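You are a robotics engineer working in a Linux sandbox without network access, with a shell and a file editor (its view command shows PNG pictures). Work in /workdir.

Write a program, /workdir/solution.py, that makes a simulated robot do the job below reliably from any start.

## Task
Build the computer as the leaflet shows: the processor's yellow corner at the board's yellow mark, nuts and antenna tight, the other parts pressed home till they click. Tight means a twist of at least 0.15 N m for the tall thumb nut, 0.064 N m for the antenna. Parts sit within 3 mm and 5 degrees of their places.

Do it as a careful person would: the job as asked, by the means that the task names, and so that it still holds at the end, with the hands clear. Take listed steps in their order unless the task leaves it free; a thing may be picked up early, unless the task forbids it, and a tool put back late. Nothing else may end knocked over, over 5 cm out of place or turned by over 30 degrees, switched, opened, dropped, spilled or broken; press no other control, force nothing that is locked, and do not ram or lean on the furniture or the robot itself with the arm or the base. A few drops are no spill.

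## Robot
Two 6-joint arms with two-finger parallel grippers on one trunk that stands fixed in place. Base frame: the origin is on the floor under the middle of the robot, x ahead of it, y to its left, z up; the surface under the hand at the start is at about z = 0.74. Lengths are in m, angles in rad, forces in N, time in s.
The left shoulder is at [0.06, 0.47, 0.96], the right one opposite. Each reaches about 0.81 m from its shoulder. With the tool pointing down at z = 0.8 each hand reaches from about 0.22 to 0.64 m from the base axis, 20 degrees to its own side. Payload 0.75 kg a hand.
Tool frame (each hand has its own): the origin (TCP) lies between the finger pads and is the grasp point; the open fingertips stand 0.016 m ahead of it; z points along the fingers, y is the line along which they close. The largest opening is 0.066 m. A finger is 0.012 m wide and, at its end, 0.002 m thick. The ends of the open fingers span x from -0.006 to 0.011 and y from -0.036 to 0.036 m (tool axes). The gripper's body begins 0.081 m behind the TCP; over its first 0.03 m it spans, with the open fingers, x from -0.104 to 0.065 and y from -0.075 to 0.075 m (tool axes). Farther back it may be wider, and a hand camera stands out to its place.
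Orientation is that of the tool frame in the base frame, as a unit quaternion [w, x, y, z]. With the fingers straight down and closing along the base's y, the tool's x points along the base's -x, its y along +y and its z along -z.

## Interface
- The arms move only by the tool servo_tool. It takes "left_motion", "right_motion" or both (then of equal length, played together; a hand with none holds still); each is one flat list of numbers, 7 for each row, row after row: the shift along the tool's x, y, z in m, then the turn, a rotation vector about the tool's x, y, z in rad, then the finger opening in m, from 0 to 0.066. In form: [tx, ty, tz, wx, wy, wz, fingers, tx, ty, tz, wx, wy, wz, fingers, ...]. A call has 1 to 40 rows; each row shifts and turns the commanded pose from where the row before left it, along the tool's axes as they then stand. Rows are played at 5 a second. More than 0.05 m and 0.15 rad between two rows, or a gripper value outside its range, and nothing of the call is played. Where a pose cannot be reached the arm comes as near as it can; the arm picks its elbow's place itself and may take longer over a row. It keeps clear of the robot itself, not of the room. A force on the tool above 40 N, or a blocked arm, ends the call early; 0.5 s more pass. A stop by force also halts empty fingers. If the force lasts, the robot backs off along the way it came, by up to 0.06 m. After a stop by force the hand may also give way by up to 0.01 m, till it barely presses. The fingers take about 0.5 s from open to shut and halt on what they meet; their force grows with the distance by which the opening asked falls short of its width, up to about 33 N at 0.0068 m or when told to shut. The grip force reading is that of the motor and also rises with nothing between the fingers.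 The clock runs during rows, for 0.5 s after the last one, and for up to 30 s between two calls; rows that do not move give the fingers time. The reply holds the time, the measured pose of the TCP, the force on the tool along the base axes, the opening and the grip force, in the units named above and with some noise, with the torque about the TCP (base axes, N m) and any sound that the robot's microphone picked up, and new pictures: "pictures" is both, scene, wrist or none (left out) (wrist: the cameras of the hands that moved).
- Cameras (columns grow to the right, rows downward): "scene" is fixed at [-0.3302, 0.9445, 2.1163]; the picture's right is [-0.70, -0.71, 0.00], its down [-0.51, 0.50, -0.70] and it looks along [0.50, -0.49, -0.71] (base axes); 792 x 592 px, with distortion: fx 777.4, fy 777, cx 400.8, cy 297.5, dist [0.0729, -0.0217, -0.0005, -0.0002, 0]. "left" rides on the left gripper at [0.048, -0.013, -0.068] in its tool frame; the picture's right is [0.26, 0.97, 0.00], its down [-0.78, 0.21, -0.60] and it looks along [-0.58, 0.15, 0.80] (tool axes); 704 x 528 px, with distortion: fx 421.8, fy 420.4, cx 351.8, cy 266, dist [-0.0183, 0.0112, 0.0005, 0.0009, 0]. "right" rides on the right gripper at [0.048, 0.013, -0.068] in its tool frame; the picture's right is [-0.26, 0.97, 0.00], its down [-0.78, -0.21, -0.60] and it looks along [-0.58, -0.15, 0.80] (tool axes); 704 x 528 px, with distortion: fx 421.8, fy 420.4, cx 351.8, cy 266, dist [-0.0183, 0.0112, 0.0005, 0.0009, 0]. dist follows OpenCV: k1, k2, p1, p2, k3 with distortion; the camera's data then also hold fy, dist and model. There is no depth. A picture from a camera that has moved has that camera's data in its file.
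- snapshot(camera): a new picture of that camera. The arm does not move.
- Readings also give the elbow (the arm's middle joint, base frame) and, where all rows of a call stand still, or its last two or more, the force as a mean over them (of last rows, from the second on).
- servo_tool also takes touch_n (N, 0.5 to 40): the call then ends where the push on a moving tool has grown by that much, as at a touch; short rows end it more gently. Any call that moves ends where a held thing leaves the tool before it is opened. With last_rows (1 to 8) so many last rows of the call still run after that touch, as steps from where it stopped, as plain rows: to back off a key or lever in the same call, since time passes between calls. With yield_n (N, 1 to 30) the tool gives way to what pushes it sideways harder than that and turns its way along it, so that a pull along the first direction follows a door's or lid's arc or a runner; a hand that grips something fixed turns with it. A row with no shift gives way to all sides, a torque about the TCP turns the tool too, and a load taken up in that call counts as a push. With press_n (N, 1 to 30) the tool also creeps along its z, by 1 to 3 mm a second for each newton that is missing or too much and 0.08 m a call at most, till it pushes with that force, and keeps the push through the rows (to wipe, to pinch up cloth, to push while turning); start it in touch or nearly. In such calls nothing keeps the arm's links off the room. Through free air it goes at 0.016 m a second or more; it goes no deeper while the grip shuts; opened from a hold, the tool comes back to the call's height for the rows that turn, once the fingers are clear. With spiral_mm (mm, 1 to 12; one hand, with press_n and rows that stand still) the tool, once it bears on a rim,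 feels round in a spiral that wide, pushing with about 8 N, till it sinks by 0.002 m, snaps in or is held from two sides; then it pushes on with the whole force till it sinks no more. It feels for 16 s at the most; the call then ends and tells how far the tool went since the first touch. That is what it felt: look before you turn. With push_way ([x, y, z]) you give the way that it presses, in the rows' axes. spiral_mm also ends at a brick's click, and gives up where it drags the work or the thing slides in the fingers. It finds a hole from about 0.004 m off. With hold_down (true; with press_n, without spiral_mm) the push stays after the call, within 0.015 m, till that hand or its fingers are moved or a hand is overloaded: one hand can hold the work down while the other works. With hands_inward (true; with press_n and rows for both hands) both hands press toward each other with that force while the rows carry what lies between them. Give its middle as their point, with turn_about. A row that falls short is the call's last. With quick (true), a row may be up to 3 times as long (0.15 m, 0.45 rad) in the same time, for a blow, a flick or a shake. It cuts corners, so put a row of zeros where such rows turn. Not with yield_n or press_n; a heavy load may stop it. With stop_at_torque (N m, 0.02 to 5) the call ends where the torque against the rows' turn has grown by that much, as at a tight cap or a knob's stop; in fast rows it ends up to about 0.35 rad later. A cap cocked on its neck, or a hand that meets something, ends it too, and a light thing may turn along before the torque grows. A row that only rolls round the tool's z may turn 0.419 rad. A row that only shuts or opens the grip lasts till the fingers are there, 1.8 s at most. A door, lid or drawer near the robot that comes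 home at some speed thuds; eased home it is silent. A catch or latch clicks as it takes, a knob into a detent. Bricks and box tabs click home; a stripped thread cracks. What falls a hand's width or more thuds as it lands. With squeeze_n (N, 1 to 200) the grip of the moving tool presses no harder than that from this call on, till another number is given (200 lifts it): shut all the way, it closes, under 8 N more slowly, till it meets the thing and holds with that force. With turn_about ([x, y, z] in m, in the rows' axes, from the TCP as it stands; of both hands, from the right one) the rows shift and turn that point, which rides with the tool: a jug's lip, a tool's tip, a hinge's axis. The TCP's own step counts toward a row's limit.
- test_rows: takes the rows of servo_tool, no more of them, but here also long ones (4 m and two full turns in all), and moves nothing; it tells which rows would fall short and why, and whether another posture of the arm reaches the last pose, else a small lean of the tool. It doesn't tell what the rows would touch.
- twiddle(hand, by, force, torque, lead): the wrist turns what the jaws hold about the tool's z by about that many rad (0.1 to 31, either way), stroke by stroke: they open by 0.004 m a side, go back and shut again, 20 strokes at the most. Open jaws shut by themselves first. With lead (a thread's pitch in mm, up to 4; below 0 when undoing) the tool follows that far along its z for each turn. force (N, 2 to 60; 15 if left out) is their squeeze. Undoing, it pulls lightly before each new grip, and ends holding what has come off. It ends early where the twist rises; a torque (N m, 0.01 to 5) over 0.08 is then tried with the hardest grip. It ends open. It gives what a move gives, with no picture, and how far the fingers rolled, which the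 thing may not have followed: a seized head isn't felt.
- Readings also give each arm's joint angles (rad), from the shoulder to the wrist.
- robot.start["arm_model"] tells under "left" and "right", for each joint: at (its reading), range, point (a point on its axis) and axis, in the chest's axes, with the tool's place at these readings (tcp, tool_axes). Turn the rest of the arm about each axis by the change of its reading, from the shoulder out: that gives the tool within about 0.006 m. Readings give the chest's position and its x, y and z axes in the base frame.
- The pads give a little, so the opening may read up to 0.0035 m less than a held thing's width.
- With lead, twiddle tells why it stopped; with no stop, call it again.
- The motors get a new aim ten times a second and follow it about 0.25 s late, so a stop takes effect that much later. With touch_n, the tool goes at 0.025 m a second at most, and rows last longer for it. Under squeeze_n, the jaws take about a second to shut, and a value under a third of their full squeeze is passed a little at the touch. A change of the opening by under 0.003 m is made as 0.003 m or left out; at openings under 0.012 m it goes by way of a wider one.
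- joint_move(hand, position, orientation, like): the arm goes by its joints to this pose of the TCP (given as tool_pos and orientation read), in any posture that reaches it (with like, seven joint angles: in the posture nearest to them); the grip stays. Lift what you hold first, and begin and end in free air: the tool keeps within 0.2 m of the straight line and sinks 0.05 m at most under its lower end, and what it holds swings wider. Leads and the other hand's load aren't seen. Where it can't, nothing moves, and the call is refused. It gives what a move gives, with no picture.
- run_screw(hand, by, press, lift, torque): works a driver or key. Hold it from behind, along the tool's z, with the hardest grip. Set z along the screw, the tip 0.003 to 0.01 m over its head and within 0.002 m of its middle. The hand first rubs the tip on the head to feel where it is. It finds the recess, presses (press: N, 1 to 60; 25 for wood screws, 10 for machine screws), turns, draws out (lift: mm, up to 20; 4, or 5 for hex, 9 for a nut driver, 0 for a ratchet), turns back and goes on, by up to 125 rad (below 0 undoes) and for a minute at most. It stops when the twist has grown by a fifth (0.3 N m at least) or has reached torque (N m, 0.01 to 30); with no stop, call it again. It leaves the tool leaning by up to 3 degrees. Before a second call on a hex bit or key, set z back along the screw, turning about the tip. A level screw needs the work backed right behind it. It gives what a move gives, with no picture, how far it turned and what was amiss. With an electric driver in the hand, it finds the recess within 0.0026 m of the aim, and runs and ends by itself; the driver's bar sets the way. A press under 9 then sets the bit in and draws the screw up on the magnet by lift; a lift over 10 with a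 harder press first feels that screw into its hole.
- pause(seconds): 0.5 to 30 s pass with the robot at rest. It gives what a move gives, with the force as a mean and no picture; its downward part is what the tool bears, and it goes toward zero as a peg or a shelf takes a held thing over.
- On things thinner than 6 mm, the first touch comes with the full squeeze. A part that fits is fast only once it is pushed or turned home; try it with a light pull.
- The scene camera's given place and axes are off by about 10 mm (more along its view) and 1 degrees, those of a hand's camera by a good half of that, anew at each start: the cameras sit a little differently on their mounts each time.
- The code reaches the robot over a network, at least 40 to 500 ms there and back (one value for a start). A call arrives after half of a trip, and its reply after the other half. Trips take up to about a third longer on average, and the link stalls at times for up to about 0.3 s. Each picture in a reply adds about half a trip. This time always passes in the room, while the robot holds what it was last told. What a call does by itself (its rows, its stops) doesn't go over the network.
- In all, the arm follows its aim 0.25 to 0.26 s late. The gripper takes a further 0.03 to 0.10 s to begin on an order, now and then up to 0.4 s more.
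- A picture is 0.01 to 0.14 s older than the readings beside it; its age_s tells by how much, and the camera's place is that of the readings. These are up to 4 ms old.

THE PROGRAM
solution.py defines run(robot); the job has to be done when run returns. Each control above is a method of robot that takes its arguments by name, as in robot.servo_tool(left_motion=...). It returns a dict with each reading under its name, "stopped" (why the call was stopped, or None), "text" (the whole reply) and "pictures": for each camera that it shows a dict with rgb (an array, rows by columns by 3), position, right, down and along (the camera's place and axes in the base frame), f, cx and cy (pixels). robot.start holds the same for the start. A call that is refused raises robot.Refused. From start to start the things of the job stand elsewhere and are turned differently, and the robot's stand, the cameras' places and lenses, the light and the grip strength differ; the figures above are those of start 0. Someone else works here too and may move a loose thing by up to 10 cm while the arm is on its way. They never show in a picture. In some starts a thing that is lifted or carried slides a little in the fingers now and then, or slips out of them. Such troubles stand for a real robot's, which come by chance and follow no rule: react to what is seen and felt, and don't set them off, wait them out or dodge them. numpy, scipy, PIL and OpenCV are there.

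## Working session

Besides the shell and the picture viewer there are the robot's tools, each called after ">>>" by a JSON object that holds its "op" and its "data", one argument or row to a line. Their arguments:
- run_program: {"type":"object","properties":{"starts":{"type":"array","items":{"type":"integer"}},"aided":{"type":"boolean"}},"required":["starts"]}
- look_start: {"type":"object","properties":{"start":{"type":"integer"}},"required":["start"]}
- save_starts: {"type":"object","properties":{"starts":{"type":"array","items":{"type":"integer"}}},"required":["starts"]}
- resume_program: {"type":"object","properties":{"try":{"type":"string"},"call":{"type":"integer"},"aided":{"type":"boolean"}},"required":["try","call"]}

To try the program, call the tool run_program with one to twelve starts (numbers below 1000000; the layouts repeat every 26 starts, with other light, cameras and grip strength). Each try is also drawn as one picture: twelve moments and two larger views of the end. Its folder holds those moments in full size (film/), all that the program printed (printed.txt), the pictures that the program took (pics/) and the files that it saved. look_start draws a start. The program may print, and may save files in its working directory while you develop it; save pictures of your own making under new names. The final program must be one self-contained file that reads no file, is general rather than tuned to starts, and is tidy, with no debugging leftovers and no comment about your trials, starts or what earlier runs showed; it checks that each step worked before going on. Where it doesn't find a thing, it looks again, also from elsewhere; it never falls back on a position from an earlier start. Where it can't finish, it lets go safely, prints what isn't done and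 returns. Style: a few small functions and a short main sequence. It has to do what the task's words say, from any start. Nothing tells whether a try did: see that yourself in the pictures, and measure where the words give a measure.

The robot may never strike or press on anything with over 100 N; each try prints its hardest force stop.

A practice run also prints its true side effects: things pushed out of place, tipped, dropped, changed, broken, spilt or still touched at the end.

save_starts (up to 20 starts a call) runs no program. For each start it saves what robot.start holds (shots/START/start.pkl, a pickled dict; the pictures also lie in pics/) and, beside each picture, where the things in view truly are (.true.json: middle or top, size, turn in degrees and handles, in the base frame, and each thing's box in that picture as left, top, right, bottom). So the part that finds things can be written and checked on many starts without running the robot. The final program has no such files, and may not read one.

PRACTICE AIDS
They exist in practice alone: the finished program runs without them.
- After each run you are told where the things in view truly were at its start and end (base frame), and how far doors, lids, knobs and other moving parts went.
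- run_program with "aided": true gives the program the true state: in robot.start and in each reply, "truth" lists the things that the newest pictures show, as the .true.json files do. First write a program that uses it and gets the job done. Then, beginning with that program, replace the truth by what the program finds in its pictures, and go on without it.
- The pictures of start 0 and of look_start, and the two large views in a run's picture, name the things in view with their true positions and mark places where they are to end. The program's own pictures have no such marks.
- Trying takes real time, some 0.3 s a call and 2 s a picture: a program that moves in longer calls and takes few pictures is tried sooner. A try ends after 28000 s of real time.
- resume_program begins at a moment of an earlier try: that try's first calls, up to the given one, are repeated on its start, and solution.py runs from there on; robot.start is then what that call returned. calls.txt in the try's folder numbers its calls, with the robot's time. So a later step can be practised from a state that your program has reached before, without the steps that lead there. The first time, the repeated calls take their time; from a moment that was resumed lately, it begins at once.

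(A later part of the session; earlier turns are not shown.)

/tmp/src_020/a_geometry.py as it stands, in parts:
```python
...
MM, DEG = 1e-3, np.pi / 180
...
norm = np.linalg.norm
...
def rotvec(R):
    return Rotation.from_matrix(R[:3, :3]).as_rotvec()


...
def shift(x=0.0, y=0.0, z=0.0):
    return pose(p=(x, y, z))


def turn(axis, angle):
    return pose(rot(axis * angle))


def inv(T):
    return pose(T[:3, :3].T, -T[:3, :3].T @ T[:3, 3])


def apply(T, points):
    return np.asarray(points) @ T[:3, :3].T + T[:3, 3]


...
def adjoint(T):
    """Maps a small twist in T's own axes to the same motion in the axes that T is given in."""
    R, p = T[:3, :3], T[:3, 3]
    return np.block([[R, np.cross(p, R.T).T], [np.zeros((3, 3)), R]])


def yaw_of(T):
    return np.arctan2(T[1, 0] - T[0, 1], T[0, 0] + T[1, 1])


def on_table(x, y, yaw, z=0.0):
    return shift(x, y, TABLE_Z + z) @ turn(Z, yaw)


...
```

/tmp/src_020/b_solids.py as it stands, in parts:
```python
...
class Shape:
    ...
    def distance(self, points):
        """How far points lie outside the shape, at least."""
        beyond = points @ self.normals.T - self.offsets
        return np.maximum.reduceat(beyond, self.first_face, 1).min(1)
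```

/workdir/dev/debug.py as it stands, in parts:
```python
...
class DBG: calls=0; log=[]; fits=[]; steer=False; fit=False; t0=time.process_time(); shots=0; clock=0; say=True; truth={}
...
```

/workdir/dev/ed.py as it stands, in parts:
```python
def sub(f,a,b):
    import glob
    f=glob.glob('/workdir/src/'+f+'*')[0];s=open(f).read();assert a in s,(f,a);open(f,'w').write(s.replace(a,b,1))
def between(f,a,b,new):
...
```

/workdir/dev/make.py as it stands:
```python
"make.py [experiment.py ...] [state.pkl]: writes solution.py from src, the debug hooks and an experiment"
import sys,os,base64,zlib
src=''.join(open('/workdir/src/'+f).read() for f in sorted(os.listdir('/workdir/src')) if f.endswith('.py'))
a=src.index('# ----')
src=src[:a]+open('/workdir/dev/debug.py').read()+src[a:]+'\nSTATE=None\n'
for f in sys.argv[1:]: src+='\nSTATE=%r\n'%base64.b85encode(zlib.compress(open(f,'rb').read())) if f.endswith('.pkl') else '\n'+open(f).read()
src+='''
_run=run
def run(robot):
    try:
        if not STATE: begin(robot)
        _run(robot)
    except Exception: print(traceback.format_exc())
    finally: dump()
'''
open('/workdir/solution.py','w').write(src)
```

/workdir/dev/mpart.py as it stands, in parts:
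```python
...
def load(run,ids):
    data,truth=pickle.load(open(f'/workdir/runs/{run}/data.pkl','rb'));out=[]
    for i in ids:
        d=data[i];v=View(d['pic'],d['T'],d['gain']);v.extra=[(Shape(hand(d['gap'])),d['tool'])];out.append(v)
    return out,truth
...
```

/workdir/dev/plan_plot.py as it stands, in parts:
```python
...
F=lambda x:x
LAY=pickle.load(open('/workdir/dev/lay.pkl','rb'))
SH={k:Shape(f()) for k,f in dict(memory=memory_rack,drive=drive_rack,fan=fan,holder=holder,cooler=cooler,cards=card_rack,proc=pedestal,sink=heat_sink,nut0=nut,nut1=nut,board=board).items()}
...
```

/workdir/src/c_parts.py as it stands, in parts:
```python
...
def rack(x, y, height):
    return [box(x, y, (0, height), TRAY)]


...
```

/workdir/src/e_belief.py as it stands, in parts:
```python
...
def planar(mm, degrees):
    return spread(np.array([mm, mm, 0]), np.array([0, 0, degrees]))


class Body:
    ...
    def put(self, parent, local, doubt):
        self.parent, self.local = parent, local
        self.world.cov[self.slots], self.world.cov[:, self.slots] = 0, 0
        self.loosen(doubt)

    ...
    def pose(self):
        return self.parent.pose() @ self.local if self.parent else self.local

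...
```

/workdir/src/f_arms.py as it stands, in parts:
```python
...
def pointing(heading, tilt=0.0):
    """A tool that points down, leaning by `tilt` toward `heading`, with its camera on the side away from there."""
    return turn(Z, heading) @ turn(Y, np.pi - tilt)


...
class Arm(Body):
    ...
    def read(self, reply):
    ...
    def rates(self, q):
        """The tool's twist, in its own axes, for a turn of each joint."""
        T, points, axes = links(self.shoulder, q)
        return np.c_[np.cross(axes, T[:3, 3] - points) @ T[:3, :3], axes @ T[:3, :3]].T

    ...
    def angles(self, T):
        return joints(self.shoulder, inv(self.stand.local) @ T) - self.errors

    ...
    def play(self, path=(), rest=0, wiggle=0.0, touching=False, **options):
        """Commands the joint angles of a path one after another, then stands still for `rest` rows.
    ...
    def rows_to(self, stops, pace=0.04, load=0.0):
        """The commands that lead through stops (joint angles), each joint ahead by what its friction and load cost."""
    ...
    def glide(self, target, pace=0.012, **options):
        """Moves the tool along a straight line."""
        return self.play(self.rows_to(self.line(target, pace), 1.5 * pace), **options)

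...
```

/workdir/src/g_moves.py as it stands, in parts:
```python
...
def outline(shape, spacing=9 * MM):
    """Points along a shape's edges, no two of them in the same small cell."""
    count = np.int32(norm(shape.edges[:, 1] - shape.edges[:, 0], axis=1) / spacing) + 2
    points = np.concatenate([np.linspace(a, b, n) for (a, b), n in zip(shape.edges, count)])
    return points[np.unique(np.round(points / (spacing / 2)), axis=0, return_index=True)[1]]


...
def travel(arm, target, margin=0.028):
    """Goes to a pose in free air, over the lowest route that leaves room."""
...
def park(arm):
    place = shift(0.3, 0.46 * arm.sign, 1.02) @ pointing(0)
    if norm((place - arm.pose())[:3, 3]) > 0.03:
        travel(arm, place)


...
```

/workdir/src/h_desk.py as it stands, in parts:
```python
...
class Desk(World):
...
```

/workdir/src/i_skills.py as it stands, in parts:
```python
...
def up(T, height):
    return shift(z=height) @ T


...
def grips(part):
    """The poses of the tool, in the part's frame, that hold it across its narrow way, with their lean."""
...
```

View /workdir/dev/s.png

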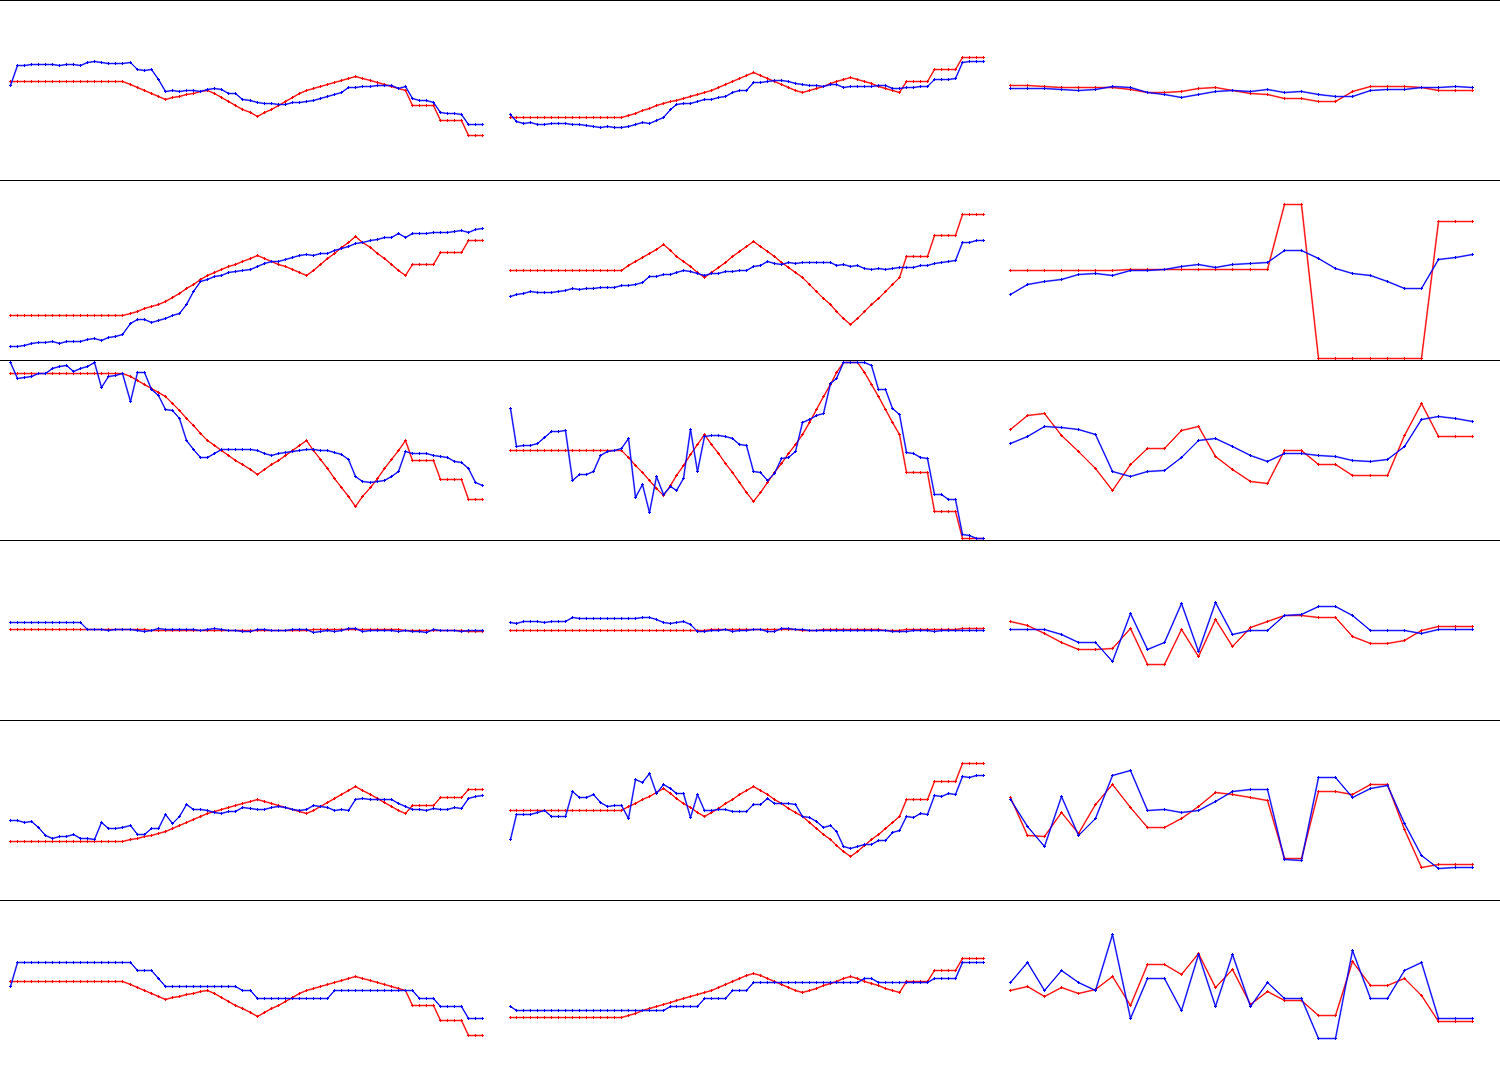

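```bash
cd /workdir && cat > dev/x10.py <<'E'
def run(robot):
    global LAG
    desk=Desk(robot);L,R=desk.arms;out=[];DBG.say=False;rng=np.random.default_rng(1)
    for a in (L,R): park(a)
    A=LAG.copy();B=np.array([[-2,-26,-3.5,-1,-1.5,-2],[2,5,3.5,1,1.5,2]])*1e-3
    def nudge(a,target,point,mask,gain,rows,wig,tilt):
        T=a.pose();there=apply(T,point);weigh=np.diag(1/np.r_[.35*MM,.35*MM,3*MM,tilt*DEG,tilt*DEG,.6*DEG])
        error=weigh@np.r_[apply(target,point)-there,rotvec(target@inv(T))];J=weigh@adjoint(shift(*-there)@T)@a.rates(a.q+a.errors)
        ch=np.linalg.lstsq(J*mask,error,rcond=1e-6)[0]*gain;path=a.rows_to([a.q+ch])
        a.play(np.linspace(a.q+a.lag,path[-1],rows+1)[1:],wiggle=wig,rest=1 if rows>1 else 0)
    V={'old':(A,(1,0,1,1,1,1),.8,1,.04,.8),'ramp':(B,(1,0,1,1,1,1),.8,4,0,.8),'wrist':(B,(0,0,0,1,1,1),.8,4,0,3),'wristA':(A,(0,0,0,1,1,1),.8,4,0,3),'waist':(B,(1,0,0,0,1,1),.8,4,0,3),'wristwig':(A,(0,0,0,1,1,1),.6,3,.04,3)}
    for a,T in ((R,shift(.30,-.10,.89)@pointing(0)),(L,shift(.38,.04,.89)@pointing(0))):
        a.grip=.03;travel(a,T);point=np.array([0,0,.03])
        for name,(lag,*v) in V.items():
            LAG=lag;E=[]
            for k in range(7):
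                if k%4==0: a.glide(up(T,.012));
                target=shift(*rng.normal(size=2)*.001,0)@up(T,-.002*(k%4));a.glide(target,.003);e=[]
                for j in range(5):
                    e.append(norm((apply(a.pose(),point)-apply(target,point))[:2])*1e3)
                    if j<4: nudge(a,target,point,*v)
                E.append(e)
            print(a.name,name,np.mean(E,0).round(2),np.round(E,1)[:,1:].ravel())
        LAG=A;park(a)
E
python3 dev/make.py dev/x10.py
```

```text
(no output)
```

>>> {"op": "run_program", "data": {
  "starts": [7]
}}

```text
start 7: the program ran to its end; ended at 681 s after 450 calls; force stops 0; side effects: none; picture: runs/023_start7/film.png
truly, at the start (base frame, m): processor middle [0.682, 0.282, 0.759], turned -72.0 degrees; cooler middle [0.711, 0.37, 0.754], turned -98.0 degrees; tall thumb nut middle [0.496, 0.416, 0.76], turned -90.0 degrees; tall thumb nut middle [0.436, 0.479, 0.76], turned -81.0 degrees; cooler fan middle [0.728, 0.488, 0.748], turned -65.0 degrees; red memory stick middle [0.506, 0.32, 0.763], turned -90.0 degrees; white memory stick middle [0.506, 0.358, 0.763], turned -90.0 degrees; white memory stick middle [0.506, 0.282, 0.763], turned -90.0 degrees; red memory stick middle [0.506, 0.244, 0.763], turned -90.0 degrees; graphics card middle [0.672, -0.265, 0.782], turned -63.0 degrees; sound card middle [0.628, -0.288, 0.773], turned -63.0 degrees; teal drive middle [0.496, -0.171, 0.794], turned -97.0 degrees; teal drive middle [0.491, -0.219, 0.794], turned -97.0 degrees; purple heat sink middle [0.479, -0.323, 0.748], turned -97.0 degrees; yellow flash stick middle [0.405, -0.225, 0.77], turned -101.0 degrees; antenna middle [0.394, -0.284, 0.801], turned -101.0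 degrees
truly, at the end (base frame, m): processor middle [0.682, 0.282, 0.759], turned -72.0 degrees; cooler middle [0.711, 0.37, 0.754], turned -98.0 degrees; tall thumb nut middle [0.496, 0.416, 0.76], turned -90.0 degrees; tall thumb nut middle [0.436, 0.479, 0.76], turned -81.0 degrees; cooler fan middle [0.728, 0.488, 0.748], turned -65.0 degrees; red memory stick middle [0.506, 0.32, 0.763], turned -90.0 degrees; white memory stick middle [0.506, 0.358, 0.763], turned -90.0 degrees; white memory stick middle [0.506, 0.282, 0.763], turned -90.0 degrees; red memory stick middle [0.506, 0.244, 0.763], turned -90.0 degrees; graphics card middle [0.672, -0.265, 0.782], turned -63.0 degrees; sound card middle [0.628, -0.288, 0.773], turned -63.0 degrees; teal drive middle [0.496, -0.171, 0.794], turned -97.0 degrees; teal drive middle [0.491, -0.219, 0.794], turned -97.0 degrees; purple heat sink middle [0.479, -0.323, 0.748], turned -97.0 degrees; yellow flash stick middle [0.405, -0.225, 0.77], turned -101.0 degrees; antenna middle [0.394, -0.284, 0.801], turned -101.0 degrees
right old [1.73 1.07 0.54 0.6  0.75] [2.2 0.6 1.4 1.2 0.5 0.8 0.7 0.8 0.9 0.1 0.3 0.5 1.  1.4 0.6 0.7 1.6 0.2 0.4 0.3 0.2 0.1 0.3 0.7 1.  0.5 0.5 1.1]
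right ramp [1.28 0.88 0.35 0.64 0.67] [0.1 0.3 0.9 0.5 0.4 0.3 0.6 1.2 1.3 0.5 0.9 1.  1.8 0.3 0.6 0.4 1.  0.8 0.7 0.6 0.3 0.1 0.4 0.5 1.3 0.2 0.4 0.4]
right wrist [1.21 1.12 0.74 0.61 0.84] [0.8 0.6 0.4 1.8 1.2 1.1 0.2 0.3 0.7 1.1 0.1 0.4 0.3 0.5 0.6 0.7 0.7 0.8 0.9 1.  1.2 0.4 1.2 0.5 2.9 0.7 0.8 1.1]
right wristA [1.48 0.73 0.8  0.93 0.91] [0.5 0.6 0.8 1.3 1.2 1.4 2.  0.6 0.9 1.1 1.1 1.2 0.9 0.6 0.7 1.1 0.6 0.9 0.5 0.6 0.4 0.7 0.8 0.8 0.4 0.3 0.7 0.9]
right waist [1.07 0.69 0.93 0.93 0.94] [1.2 0.8 0.9 1.5 0.4 0.5 0.9 0.9 0.8 1.3 1.  1.1 0.4 0.9 1.  0.9 0.8 1.1 1.2 1.2 0.4 0.8 0.9 0.7 0.7 1.1 0.7 0.2]
right wristwig [1.79 0.91 0.87 0.43 0.54] [1.  0.9 1.  0.4 0.7 0.2 0.4 1.1 0.3 0.1 0.2 0.2 1.1 1.  0.6 0.5 1.9 3.1 0.5 0.3 0.4 0.1 0.1 0.2 1.  0.6 0.3 1. ]
left old [1.66 0.72 0.89 0.75 0.44] [0.2 0.3 1.3 0.2 0.8 1.4 0.2 0.6 0.7 0.8 1.2 0.4 0.5 1.3 0.9 0.2 1.7 1.  0.6 1.  0.8 0.9 0.7 0.5 0.3 0.5 0.3 0.2]
left ramp [1.41 0.81 1.18 1.5  0.68] [0.9 0.8 0.4 0.3 1.5 1.6 1.9 1.9 0.4 1.  1.3 0.3 1.  0.9 2.6 0.6 0.2 1.2 0.9 0.8 1.2 0.6 0.8 0.7 0.6 2.  2.6 0.3]
left wrist [1.22 0.91 0.71 0.55 0.72] [0.2 0.2 0.5 0.6 0.9 0.9 0.8 0.5 1.1 1.  1.  0.8 0.3 0.2 0.1 0.3 1.9 0.9 0.6 1.1 1.2 1.3 0.6 0.8 0.8 0.6 0.3 0.9]
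left wristA [0.98 0.87 0.74 1.04 0.87] [0.2 0.2 0.3 0.7 0.4 0.3 0.4 0.4 1.2 1.1 1.1 1.2 0.8 1.  1.3 1.2 1.6 0.7 1.6 0.7 0.9 0.7 1.6 1.4 1.  1.  1.  0.4]
left waist [1.04 0.54 0.66 0.48 0.4 ] [0.9 0.5 0.5 0.5 0.5 0.5 0.5 0.3 0.9 1.  0.5 0.4 0.1 0.4 0.3 0.2 0.7 0.4 0.1 0.5 0.3 1.4 1.2 0.8 0.3 0.4 0.3 0.2]
left wristwig [1.67 0.88 0.55 0.5  0.67] [1.8 0.5 0.6 1.  0.6 1.1 0.6 0.7 0.5 0.2 0.4 0.6 0.3 0.6 0.5 0.6 0.8 0.8 0.9 0.6 0.5 0.4 0.3 0.1 1.8 0.1 0.2 1.1]
calls 450 pictures 0 clock 680.8 cpu 2
```

```bash
cd /workdir && cat > dev/world.py <<'E'
"desks laid out as the 26 layouts, for planning checks"
import pickle,types,os,sys
src=''.join(open('/workdir/src/'+f).read() for f in sorted(os.listdir('/workdir/src')) if f.endswith('.py'))
a=src.index('# ----');exec(src[:a]+open('/workdir/dev/debug.py').read()+src[a:]);DBG.say=False
LAY=pickle.load(open('/workdir/dev/lay.pkl','rb'));LAY[24]['board']=on_table(.625,.09,0)
def make(s):
    desk=Desk(types.SimpleNamespace(start=pickle.load(open(f'/workdir/shots/{s}/start.pkl','rb'))));P=desk.parts
    for b,k in zip(desk.racks+[P[1],P[2],P[3],P[4],P[12],desk.board],'proc memory drive holder cards cooler nut0 nut1 fan sink board'.split()): b.put(desk.top,LAY[s][k],planar(1,1));b.home=LAY[s][k]
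    for a in desk.arms: a.q=a.angles(shift(0.3,0.46*a.sign,1.02)@pointing(0))
    return desk
E
cat > dev/t.py <<'E'
exec(open('/workdir/dev/world.py').read())
for s in range(26):
    d=make(s);R=d.right;rack,dr=d.racks[4],d.racks[2];g=d.parts[14];H=rack.local;G=[x for x,l in grips(g) if 0<=l<=50*DEG]
    ol=outline(rack.shape);out=[]
    for sh in (0,.02,.04):
        for t in range(0,-50,-3):
            rack.local=H@shift(-sh)@turn(Z,t*DEG)
            if max(R.angles(g.pose()@x)[2] for x in G)>.62: break
        out.append('%3d(%3.0f)'%(t,dr.shape.distance(apply(inv(dr.pose())@rack.local,ol)).min()*1e3))
    # trailer path: turn 4.5 rad/m
    for k in range(30):
        rack.local=H@shift(-k*.005,-k*.005*k*.011*0)@turn(Z,-k*.005*4.5)
        if max(R.angles(g.pose()@x)[2] for x in G)>.62: break
    print(s,H[:2,3].round(3),round(yaw_of(H)/DEG),*out,'trailer',k*5,round(k*.0225/DEG),round(dr.shape.distance(apply(inv(dr.pose())@rack.local,ol)).min()*1e3))
E
python3 dev/t.py
```

```text
0 [ 0.697 -0.278] -5 -18( 38)  -9( 20)  -3(  1) trailer 30 8 11Traceback (most recent call last):
  File "/workdir/dev/t.py", line 3, in <module>
    d=make(s);R=d.right;rack,dr=d.racks[4],d.racks[2];g=d.parts[14];H=rack.local;G=[x for x,l in grips(g) if 0<=l<=50*DEG]
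  File "<string>", line 7, in make
  File "<string>", line 1015, in __init__
  File "<string>", line 987, in kit
  File "<string>", line 327, in memory_rack
TypeError: 'Thing' object is not callable
```

```bash
cd /workdir && ls src dev && wc -l src/*.py && cat src/a_geometry.py src/b_solids.py src/c_parts.py
```

```text
dev:
ba0.py
base0.py
base1.py
bl.pkl
board.pkl
cal0.py
cal1.pkl
cal1.py
cal2.py
cam.py
debug.py
dry.py
ed.py
fake.py
fing.pkl
fing0.py
fing2.pkl
fr.py
fr2.py
fr3.py
ims.py
kin.py
lay.pkl
lay.py
lib.py
m
make.py
mboard.py
mboard2.py
mboard3.py
mfing.py
mpart.py
obs_board.pkl
p4.py
p5.py
pics.py
plan_plot.py
plot.py
reach0.py
refit.py
s.png
s2.png
setup0.py
sheet.py
steps.py
t.py
world.py
x1.py
x10.py
x2.py
x3.py
x4.py
x5.py
x6.py
x7.py
x8.py
x9.py

src:
a_geometry.py
b_solids.py
c_parts.py
d_vision.py
e_belief.py
f_arms.py
g_moves.py
h_desk.py
i_skills.py
   81 src/a_geometry.py
   83 src/b_solids.py
  135 src/c_parts.py
  234 src/d_vision.py
   89 src/e_belief.py
  166 src/f_arms.py
  109 src/g_moves.py
   90 src/h_desk.py
  239 src/i_skills.py
 1226 total
"""Builds the toy computer of the leaflet with two soft arms and their hand cameras.

Every part, the board and the fingers are known as 3D shapes. Fitting their edges to the hand
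camera's pictures tells where a part stands, how it sits in the fingers and where its seat is.
"""
import copy
import itertools

import cv2
import numpy as np
from scipy.spatial.transform import Rotation

MM, DEG = 1e-3, np.pi / 180
TABLE_Z = 0.74
X, Y, Z = np.eye(3)
norm = np.linalg.norm


# ---------------------------------------------------------------- poses

def rot(vector):
    return cv2.Rodrigues(np.asarray(vector, float))[0]


def rotvec(R):
    return Rotation.from_matrix(R[:3, :3]).as_rotvec()


def pose(R=np.eye(3), p=(0, 0, 0)):
    T = np.eye(4)
    T[:3, :3], T[:3, 3] = R, p
    return T


def shift(x=0.0, y=0.0, z=0.0):
    return pose(p=(x, y, z))


def turn(axis, angle):
    return pose(rot(axis * angle))


def inv(T):
    return pose(T[:3, :3].T, -T[:3, :3].T @ T[:3, 3])


def apply(T, points):
    return np.asarray(points) @ T[:3, :3].T + T[:3, 3]


def twist_of(T):
    return np.r_[T[:3, 3], rotvec(T)]


def moved(T, twist):
    """T shifted and turned along its own axes."""
    return T @ pose(rot(twist[3:]), twist[:3])


def adjoint(T):
    """Maps a small twist in T's own axes to the same motion in the axes that T is given in."""
    R, p = T[:3, :3], T[:3, 3]
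    return np.block([[R, np.cross(p, R.T).T], [np.zeros((3, 3)), R]])


def yaw_of(T):
    return np.arctan2(T[1, 0] - T[0, 1], T[0, 0] + T[1, 1])


def on_table(x, y, yaw, z=0.0):
    return shift(x, y, TABLE_Z + z) @ turn(Z, yaw)


def wrap(angle, period=2 * np.pi):
    return (angle + period / 2) % period - period / 2


def spread(mm, degrees):
    """Standard deviations of a twist, one column for each of its six ways."""
    return np.diag(np.r_[np.ones(3) * mm * MM, np.ones(3) * degrees * DEG])


# ---------------------------------------------------------------- shapes

class Solid:
    """A convex piece between two rings of corners (mm), with a colour."""

    def __init__(self, lower, upper, colour, sharp=True):
        lower, upper = np.array(lower, float) * MM, np.array(upper, float) * MM
        n = len(lower)
        ring, after = np.arange(n), (np.arange(n) + 1) % n
        self.corners, self.colour, self.sharp = np.r_[lower, upper], np.array(colour, float), sharp
        sides = np.cross(upper[after] - lower, upper - lower[after])
        caps = [np.cross(c - c[0], c[after] - c[0]).sum(0) for c in (lower, upper)]
        normals = np.r_[sides, caps]
        middles = np.r_[(lower + upper + lower[after] + upper[after]) / 4, [lower.mean(0), upper.mean(0)]]
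        normals *= np.sign(np.sum(normals * (middles - self.corners.mean(0)), 1))[:, None]
        self.normals = normals / norm(normals, axis=1)[:, None]
        self.offsets = np.sum(self.normals * middles, 1)
        self.edges = self.corners[np.r_[np.c_[ring, after], np.c_[ring, after] + n, np.c_[after, after + n]]]
        self.edge_faces = np.r_[np.c_[ring, ring * 0 + n], np.c_[ring, ring * 0 + n + 1], np.c_[ring, after]]

    def placed(self, T):
        twin = copy.copy(self)
        twin.corners, twin.edges, twin.normals = apply(T, self.corners), apply(T, self.edges), self.normals @ T[:3, :3].T
        twin.offsets = self.offsets + twin.normals @ T[:3, 3]
        return twin


def prism(outline, z, colour, taper=1.0, sharp=True):
    outline = np.array(outline, float)
    top = outline.mean(0) + (outline - outline.mean(0)) * taper
    return Solid([(*p, z[0]) for p in outline], [(*p, z[1]) for p in top], colour, sharp)


def box(x, y, z, colour, sharp=True):
    """Each extent is a pair (from, to), or a half size about zero."""
    x, y = [(-e, e) if np.isscalar(e) else e for e in (x, y)]
    return prism([(x[0], y[0]), (x[1], y[0]), (x[1], y[1]), (x[0], y[1])], z, colour, sharp=sharp)


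def post(x, y, radius, z, colour, taper=1.0, sides=20, sharp=True):
    a = np.arange(sides) * 2 * np.pi / sides
    return prism(np.c_[x + radius * np.cos(a), y + radius * np.sin(a)], z, colour, taper, sharp)


def frame(x, y, inner, outer, z, colour, floor=None):
    """Four walls round a pocket, whose bottom may have a colour of its own."""
    (a, b), (c, d) = inner, outer
    pieces = [((-c, -a), (-d, d)), ((a, c), (-d, d)), ((-a, a), (-d, -b)), ((-a, a), (b, d))]
    walls = [box(np.add(u, x), np.add(v, y), z, colour) for u, v in pieces]
    return walls + ([box((x - a, x + a), (y - b, y + b), (z[0], z[1] - 2.5), floor, False)] if floor else [])


def pierced(x, radius, half, z, colour, sides=16):
    """A plate with a round hole in its middle."""
    a = np.arange(sides + 1) * 2 * np.pi / sides
    rays = np.c_[np.cos(a), np.sin(a)]
    inner, outer = rays * radius + (x, 0), rays / np.abs(rays).max(1)[:, None] * half + (x, 0)
    return [prism([inner[k], outer[k], outer[k + 1], inner[k + 1]], z, colour) for k in range(sides)]


class Shape:
    """Solids that move together."""

    def __init__(self, solids):
        self.solids = solids
        self.first_face = first = np.cumsum([0] + [len(s.normals) for s in solids])[:-1]
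        self.corners = np.concatenate([s.corners for s in solids])
        self.first_corner = np.cumsum([0] + [len(s.corners) for s in solids])[:-1]
        self.normals = np.concatenate([s.normals for s in solids])
        self.offsets = np.concatenate([s.offsets for s in solids])
        self.edges = np.concatenate([s.edges for s in solids])
        self.edge_faces = np.concatenate([s.edge_faces + k for s, k in zip(solids, first)])
        self.sharp = np.concatenate([[s.sharp] * len(s.edges) for s in solids])
        a, b = self.normals[self.edge_faces.T]
        self.smooth = np.sum(a * b, 1) > 0.8
        self.low, self.high = self.corners.min(0), self.corners.max(0)


    def distance(self, points):
        """How far points lie outside the shape, at least."""
        beyond = points @ self.normals.T - self.offsets
        return np.maximum.reduceat(beyond, self.first_face, 1).min(1)


# ---------------------------------------------------------------- the kit (mm; x away from the robot, y left)

TABLE, GREEN, GOLD, CREAM = (160, 192, 218), (50, 112, 76), (182, 155, 65), (235, 238, 225)
RED, WHITE, GREY, BLUE = (160, 58, 52), (215, 222, 222), (175, 190, 197), (53, 102, 175)
YELLOW, TRAY, CAGE, STEEL = (215, 190, 68), (78, 82, 88), (140, 150, 160), (195, 198, 200)
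BLACK, BRASS, COPPER, ORANGE = (50, 53, 58), (115, 95, 35), (120, 72, 45), (185, 108, 55)
TEAL, PURPLE, SHROUD, DARK = (50, 145, 157), (112, 70, 175), (75, 82, 93), (22, 24, 26)
ALLOY = (160, 163, 163)
DECK, PCB, STUD = 10.5, 20.0, 46.0


def tint(colour, factor):
    return tuple(np.multiply(colour, factor))


def slot(x, y, inner, outer, colour):
    return frame(x, y, inner, outer, (PCB, PCB + 6.8), colour, tint(colour, 0.5))


def board():
    solids = [box((-169.4, 79.2), (-181.4, 117.2), (3, DECK), TRAY), box((-162.6, 72.4), (-118.3, 109.6), (PCB - 0.3, PCB), GREEN),
              *frame(0, 0, (21, 21), (25, 25), (PCB, 25.5), CREAM), box(21, 21, (PCB, 22.6), tint(CREAM, 0.85)),
              box(18, 18, (22.6, 22.7), GOLD), prism([(-18.7, 35.2), (-35.2, 35.2), (-35.2, 18.7)], (PCB, PCB + 0.1), YELLOW),
              *slot(-90, 20, (2.6, 45.1), (4.55, 48.4), GREY), *slot(-150, 35, (2.6, 17.6), (4.55, 20.9), BLUE),
              *frame(-122, -96.1, (31.5, 11.7), (35, 13.9), (PCB, 22.5), BLACK),
              *frame(-80.1, -155, (2.8, 6.5), (7.9, 12), (DECK, 22.5), STEEL, DARK),
              post(-140.1, -155, 5.85, (DECK, 20.6), BRASS, sides=6), post(-140.1, -155, 2.85, (20.6, 27.8), BRASS)]
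    for s in (-1, 1):
        solids += slot(-2.1, 58 * s, (66, 2.55), (69.3, 4.55), WHITE) + slot(-2.1, 81 * s, (66, 2.55), (69.3, 4.55), RED)
        solids += [post(STUD * s, 0, 4.95, (PCB, 28), tint(GREEN, 0.8)), post(STUD * s, 0, 4.95, (28, 28.1), STEEL),
                   post(STUD * s, 0, 3, (28.1, 42), STEEL)]
        solids += frame(19.9, -151.4 + 15.5 * s, (35.6, 4.6), (41.9, 12), (DECK, 32.7), CAGE, DARK)
    return solids + [box((-22, 61.8), (-155, -147.8), (DECK, 32.7), CAGE)]


def processor():
    return [box(18, 18, (0, 1.5), GOLD, False), box(20, 20, (1.5, 2.75), GREEN), box(16.6, 16.6, (2.75, 5.4), GREEN, False),
            box(16.6, 16.6, (5.4, 5.5), ALLOY), prism([(-14.9, 14.9), (-4.6, 14.9), (-14.9, 4.6)], (6, 6.05), YELLOW)]


def pedestal():
    return [box(25, 25, (0, 3.8), TRAY), box(12, 12, (3.8, 16), tint(TRAY, 0.7), False)]


def cooler():
    solids = [box(28, 28, (0, 5.2), COPPER), box(26, 26, (5.2, 5.7), tint(COPPER, 0.5), False)]
    solids += [box(28, (y - 0.75, y + 0.75), (5.2, 28), ALLOY, abs(y) > 22) for y in np.linspace(-27.25, 27.25, 15)]
    for s in (-1, 1):
        solids += pierced(STUD * s, 3.9, (10, 11), (0, 3), ALLOY) + [box((28 * s, 36 * s), 11, (0, 3), ALLOY)]
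    return solids


def nut():
    return [post(0, 0, 5.95, (0, 29.3), BLACK), post(0, 0, 10.45, (29.3, 39.1), BLACK), post(0, 0, 10.45, (39.1, 40), BLACK, 0.91),
            post(0, 0, 3.2, (40, 40.05), DARK)]


def fan():
    return [box(28, 28, (0, 15.5), BLACK), post(0, 0, 23, (15.5, 16), ORANGE, sharp=False)]


def memory(colour):
    low, thick, near, far, under, over = F(6), 3.45, 5, 55, 20.3, 27.2
    labels = [box((near * s, far * s), thick + 0.15, (under, over), BLACK) for s in (-1, 1)]
    return [box(64.5, 0.8, (0, low), GOLD), box(66.2, thick, (low, 36), colour)] + labels


def drive():
    return [box(35, 4, (0, 100), TEAL)]


def flash():
    plug = F(12.5)
    return [box(2.25, 6, (0, plug), STEEL), box(4.2, 9.2, (plug, 52), YELLOW)]


def antenna():
    collar, knee, rod = 12.3, 53, 6.7
    return [post(0, 0, 7.3, (0, collar), BRASS), post(0, 0, rod, (collar, knee), BLACK),
            post(0, 0, rod, (knee, 93), BLACK, 0.6)]


def heat_sink():
    base, fin = 6, 1.05
    fins = [box(31, (y - fin, y + fin), (base, 16), PURPLE) for y in np.linspace(fin - 11, 11 - fin, 5)]
    return fins + [box(31, 11, (0, base), PURPLE), box(30, 10, (base, 14), tint(PURPLE, 0.4), False)]


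def graphics_card():
    low, front, back, end, under, over = F(7), -26, -3, 80, F(9), 73
    radius, apart, height = 29, 38, 39.5
    fans = [post(0, 0, radius, (0, 0.05), DARK, sides=28).placed(shift(front * MM, apart * s * MM, height * MM) @ turn(Y, -np.pi / 2)) for s in (-1, 1)]
    return fans + [box(0.8, 44, (0, low), GOLD), box(1.0, 80, (low, 75), tint(GREEN, 0.5)), box((front, back), end, (under, over), SHROUD)]


def sound_card():
    low, thick, end, under, over = F(7), 3.7, 34.5, F(18), 47.3
    return [box(0.8, 17, (0, low), GOLD), box(1.1, 50, (low, 56), BLUE), box(thick, end, (under, over), BLUE)]


def rack(x, y, height):
    return [box(x, y, (0, height), TRAY)]


def memory_rack():
    return rack(75, 75, 20)


def drive_rack():
    return rack(43, 50, 22)


def holder():
    return rack(18, 55, 15)


def card_rack():
    return rack(55, 90, 26)


def hand(gap):
    """Fingers, rail, cameras and wrist in the tool frame."""
    def strut(tip, knee, y, z):
        rings = ((tip, (0, 1.8), 17.6), (knee, y, z))
        return [[(x[0], y[0], z), (x[0], y[1], z), (x[1], y[1], z), (x[1], y[0], z)] for x, y, z in rings]

    pieces = [(*strut((8.5, 2), (19.55, 9.95), (4.9, 27), -39), True), (*strut((-1.3, 3), (-25, -9.3), (6.4, 23.5), -48), True)]
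    for knuckle in ([(19, -36.5), (25, -45), (27.5, -51), (27, -57), (21, -60), (10, -42)],
                    [(-22, -40), (-30, -51), (-30, -57), (-21, -60), (-8, -46)], [(-21, -58), (21, -58), (21, -82), (-21, -82)]):
        pieces.append(([(x, 5, z) for x, z in knuckle], [(x, 25, z) for x, z in knuckle], False))
    fingers = [Solid(*(np.array([a, b]) + (0, gap / MM / 2, 0)) * (1, s, 1), DARK, sharp) for a, b, sharp in pieces for s in (-1, 1)]
    body = [((-30, 24), 75, (-115, -81)), ((-104, -30), 25, (-160, -96)), ((-35, 35), 35, (-215, -115)), ((24, 62), 25, (-100, -86))]
    return fingers + [box(*extents, DARK, False) for extents in body]
```

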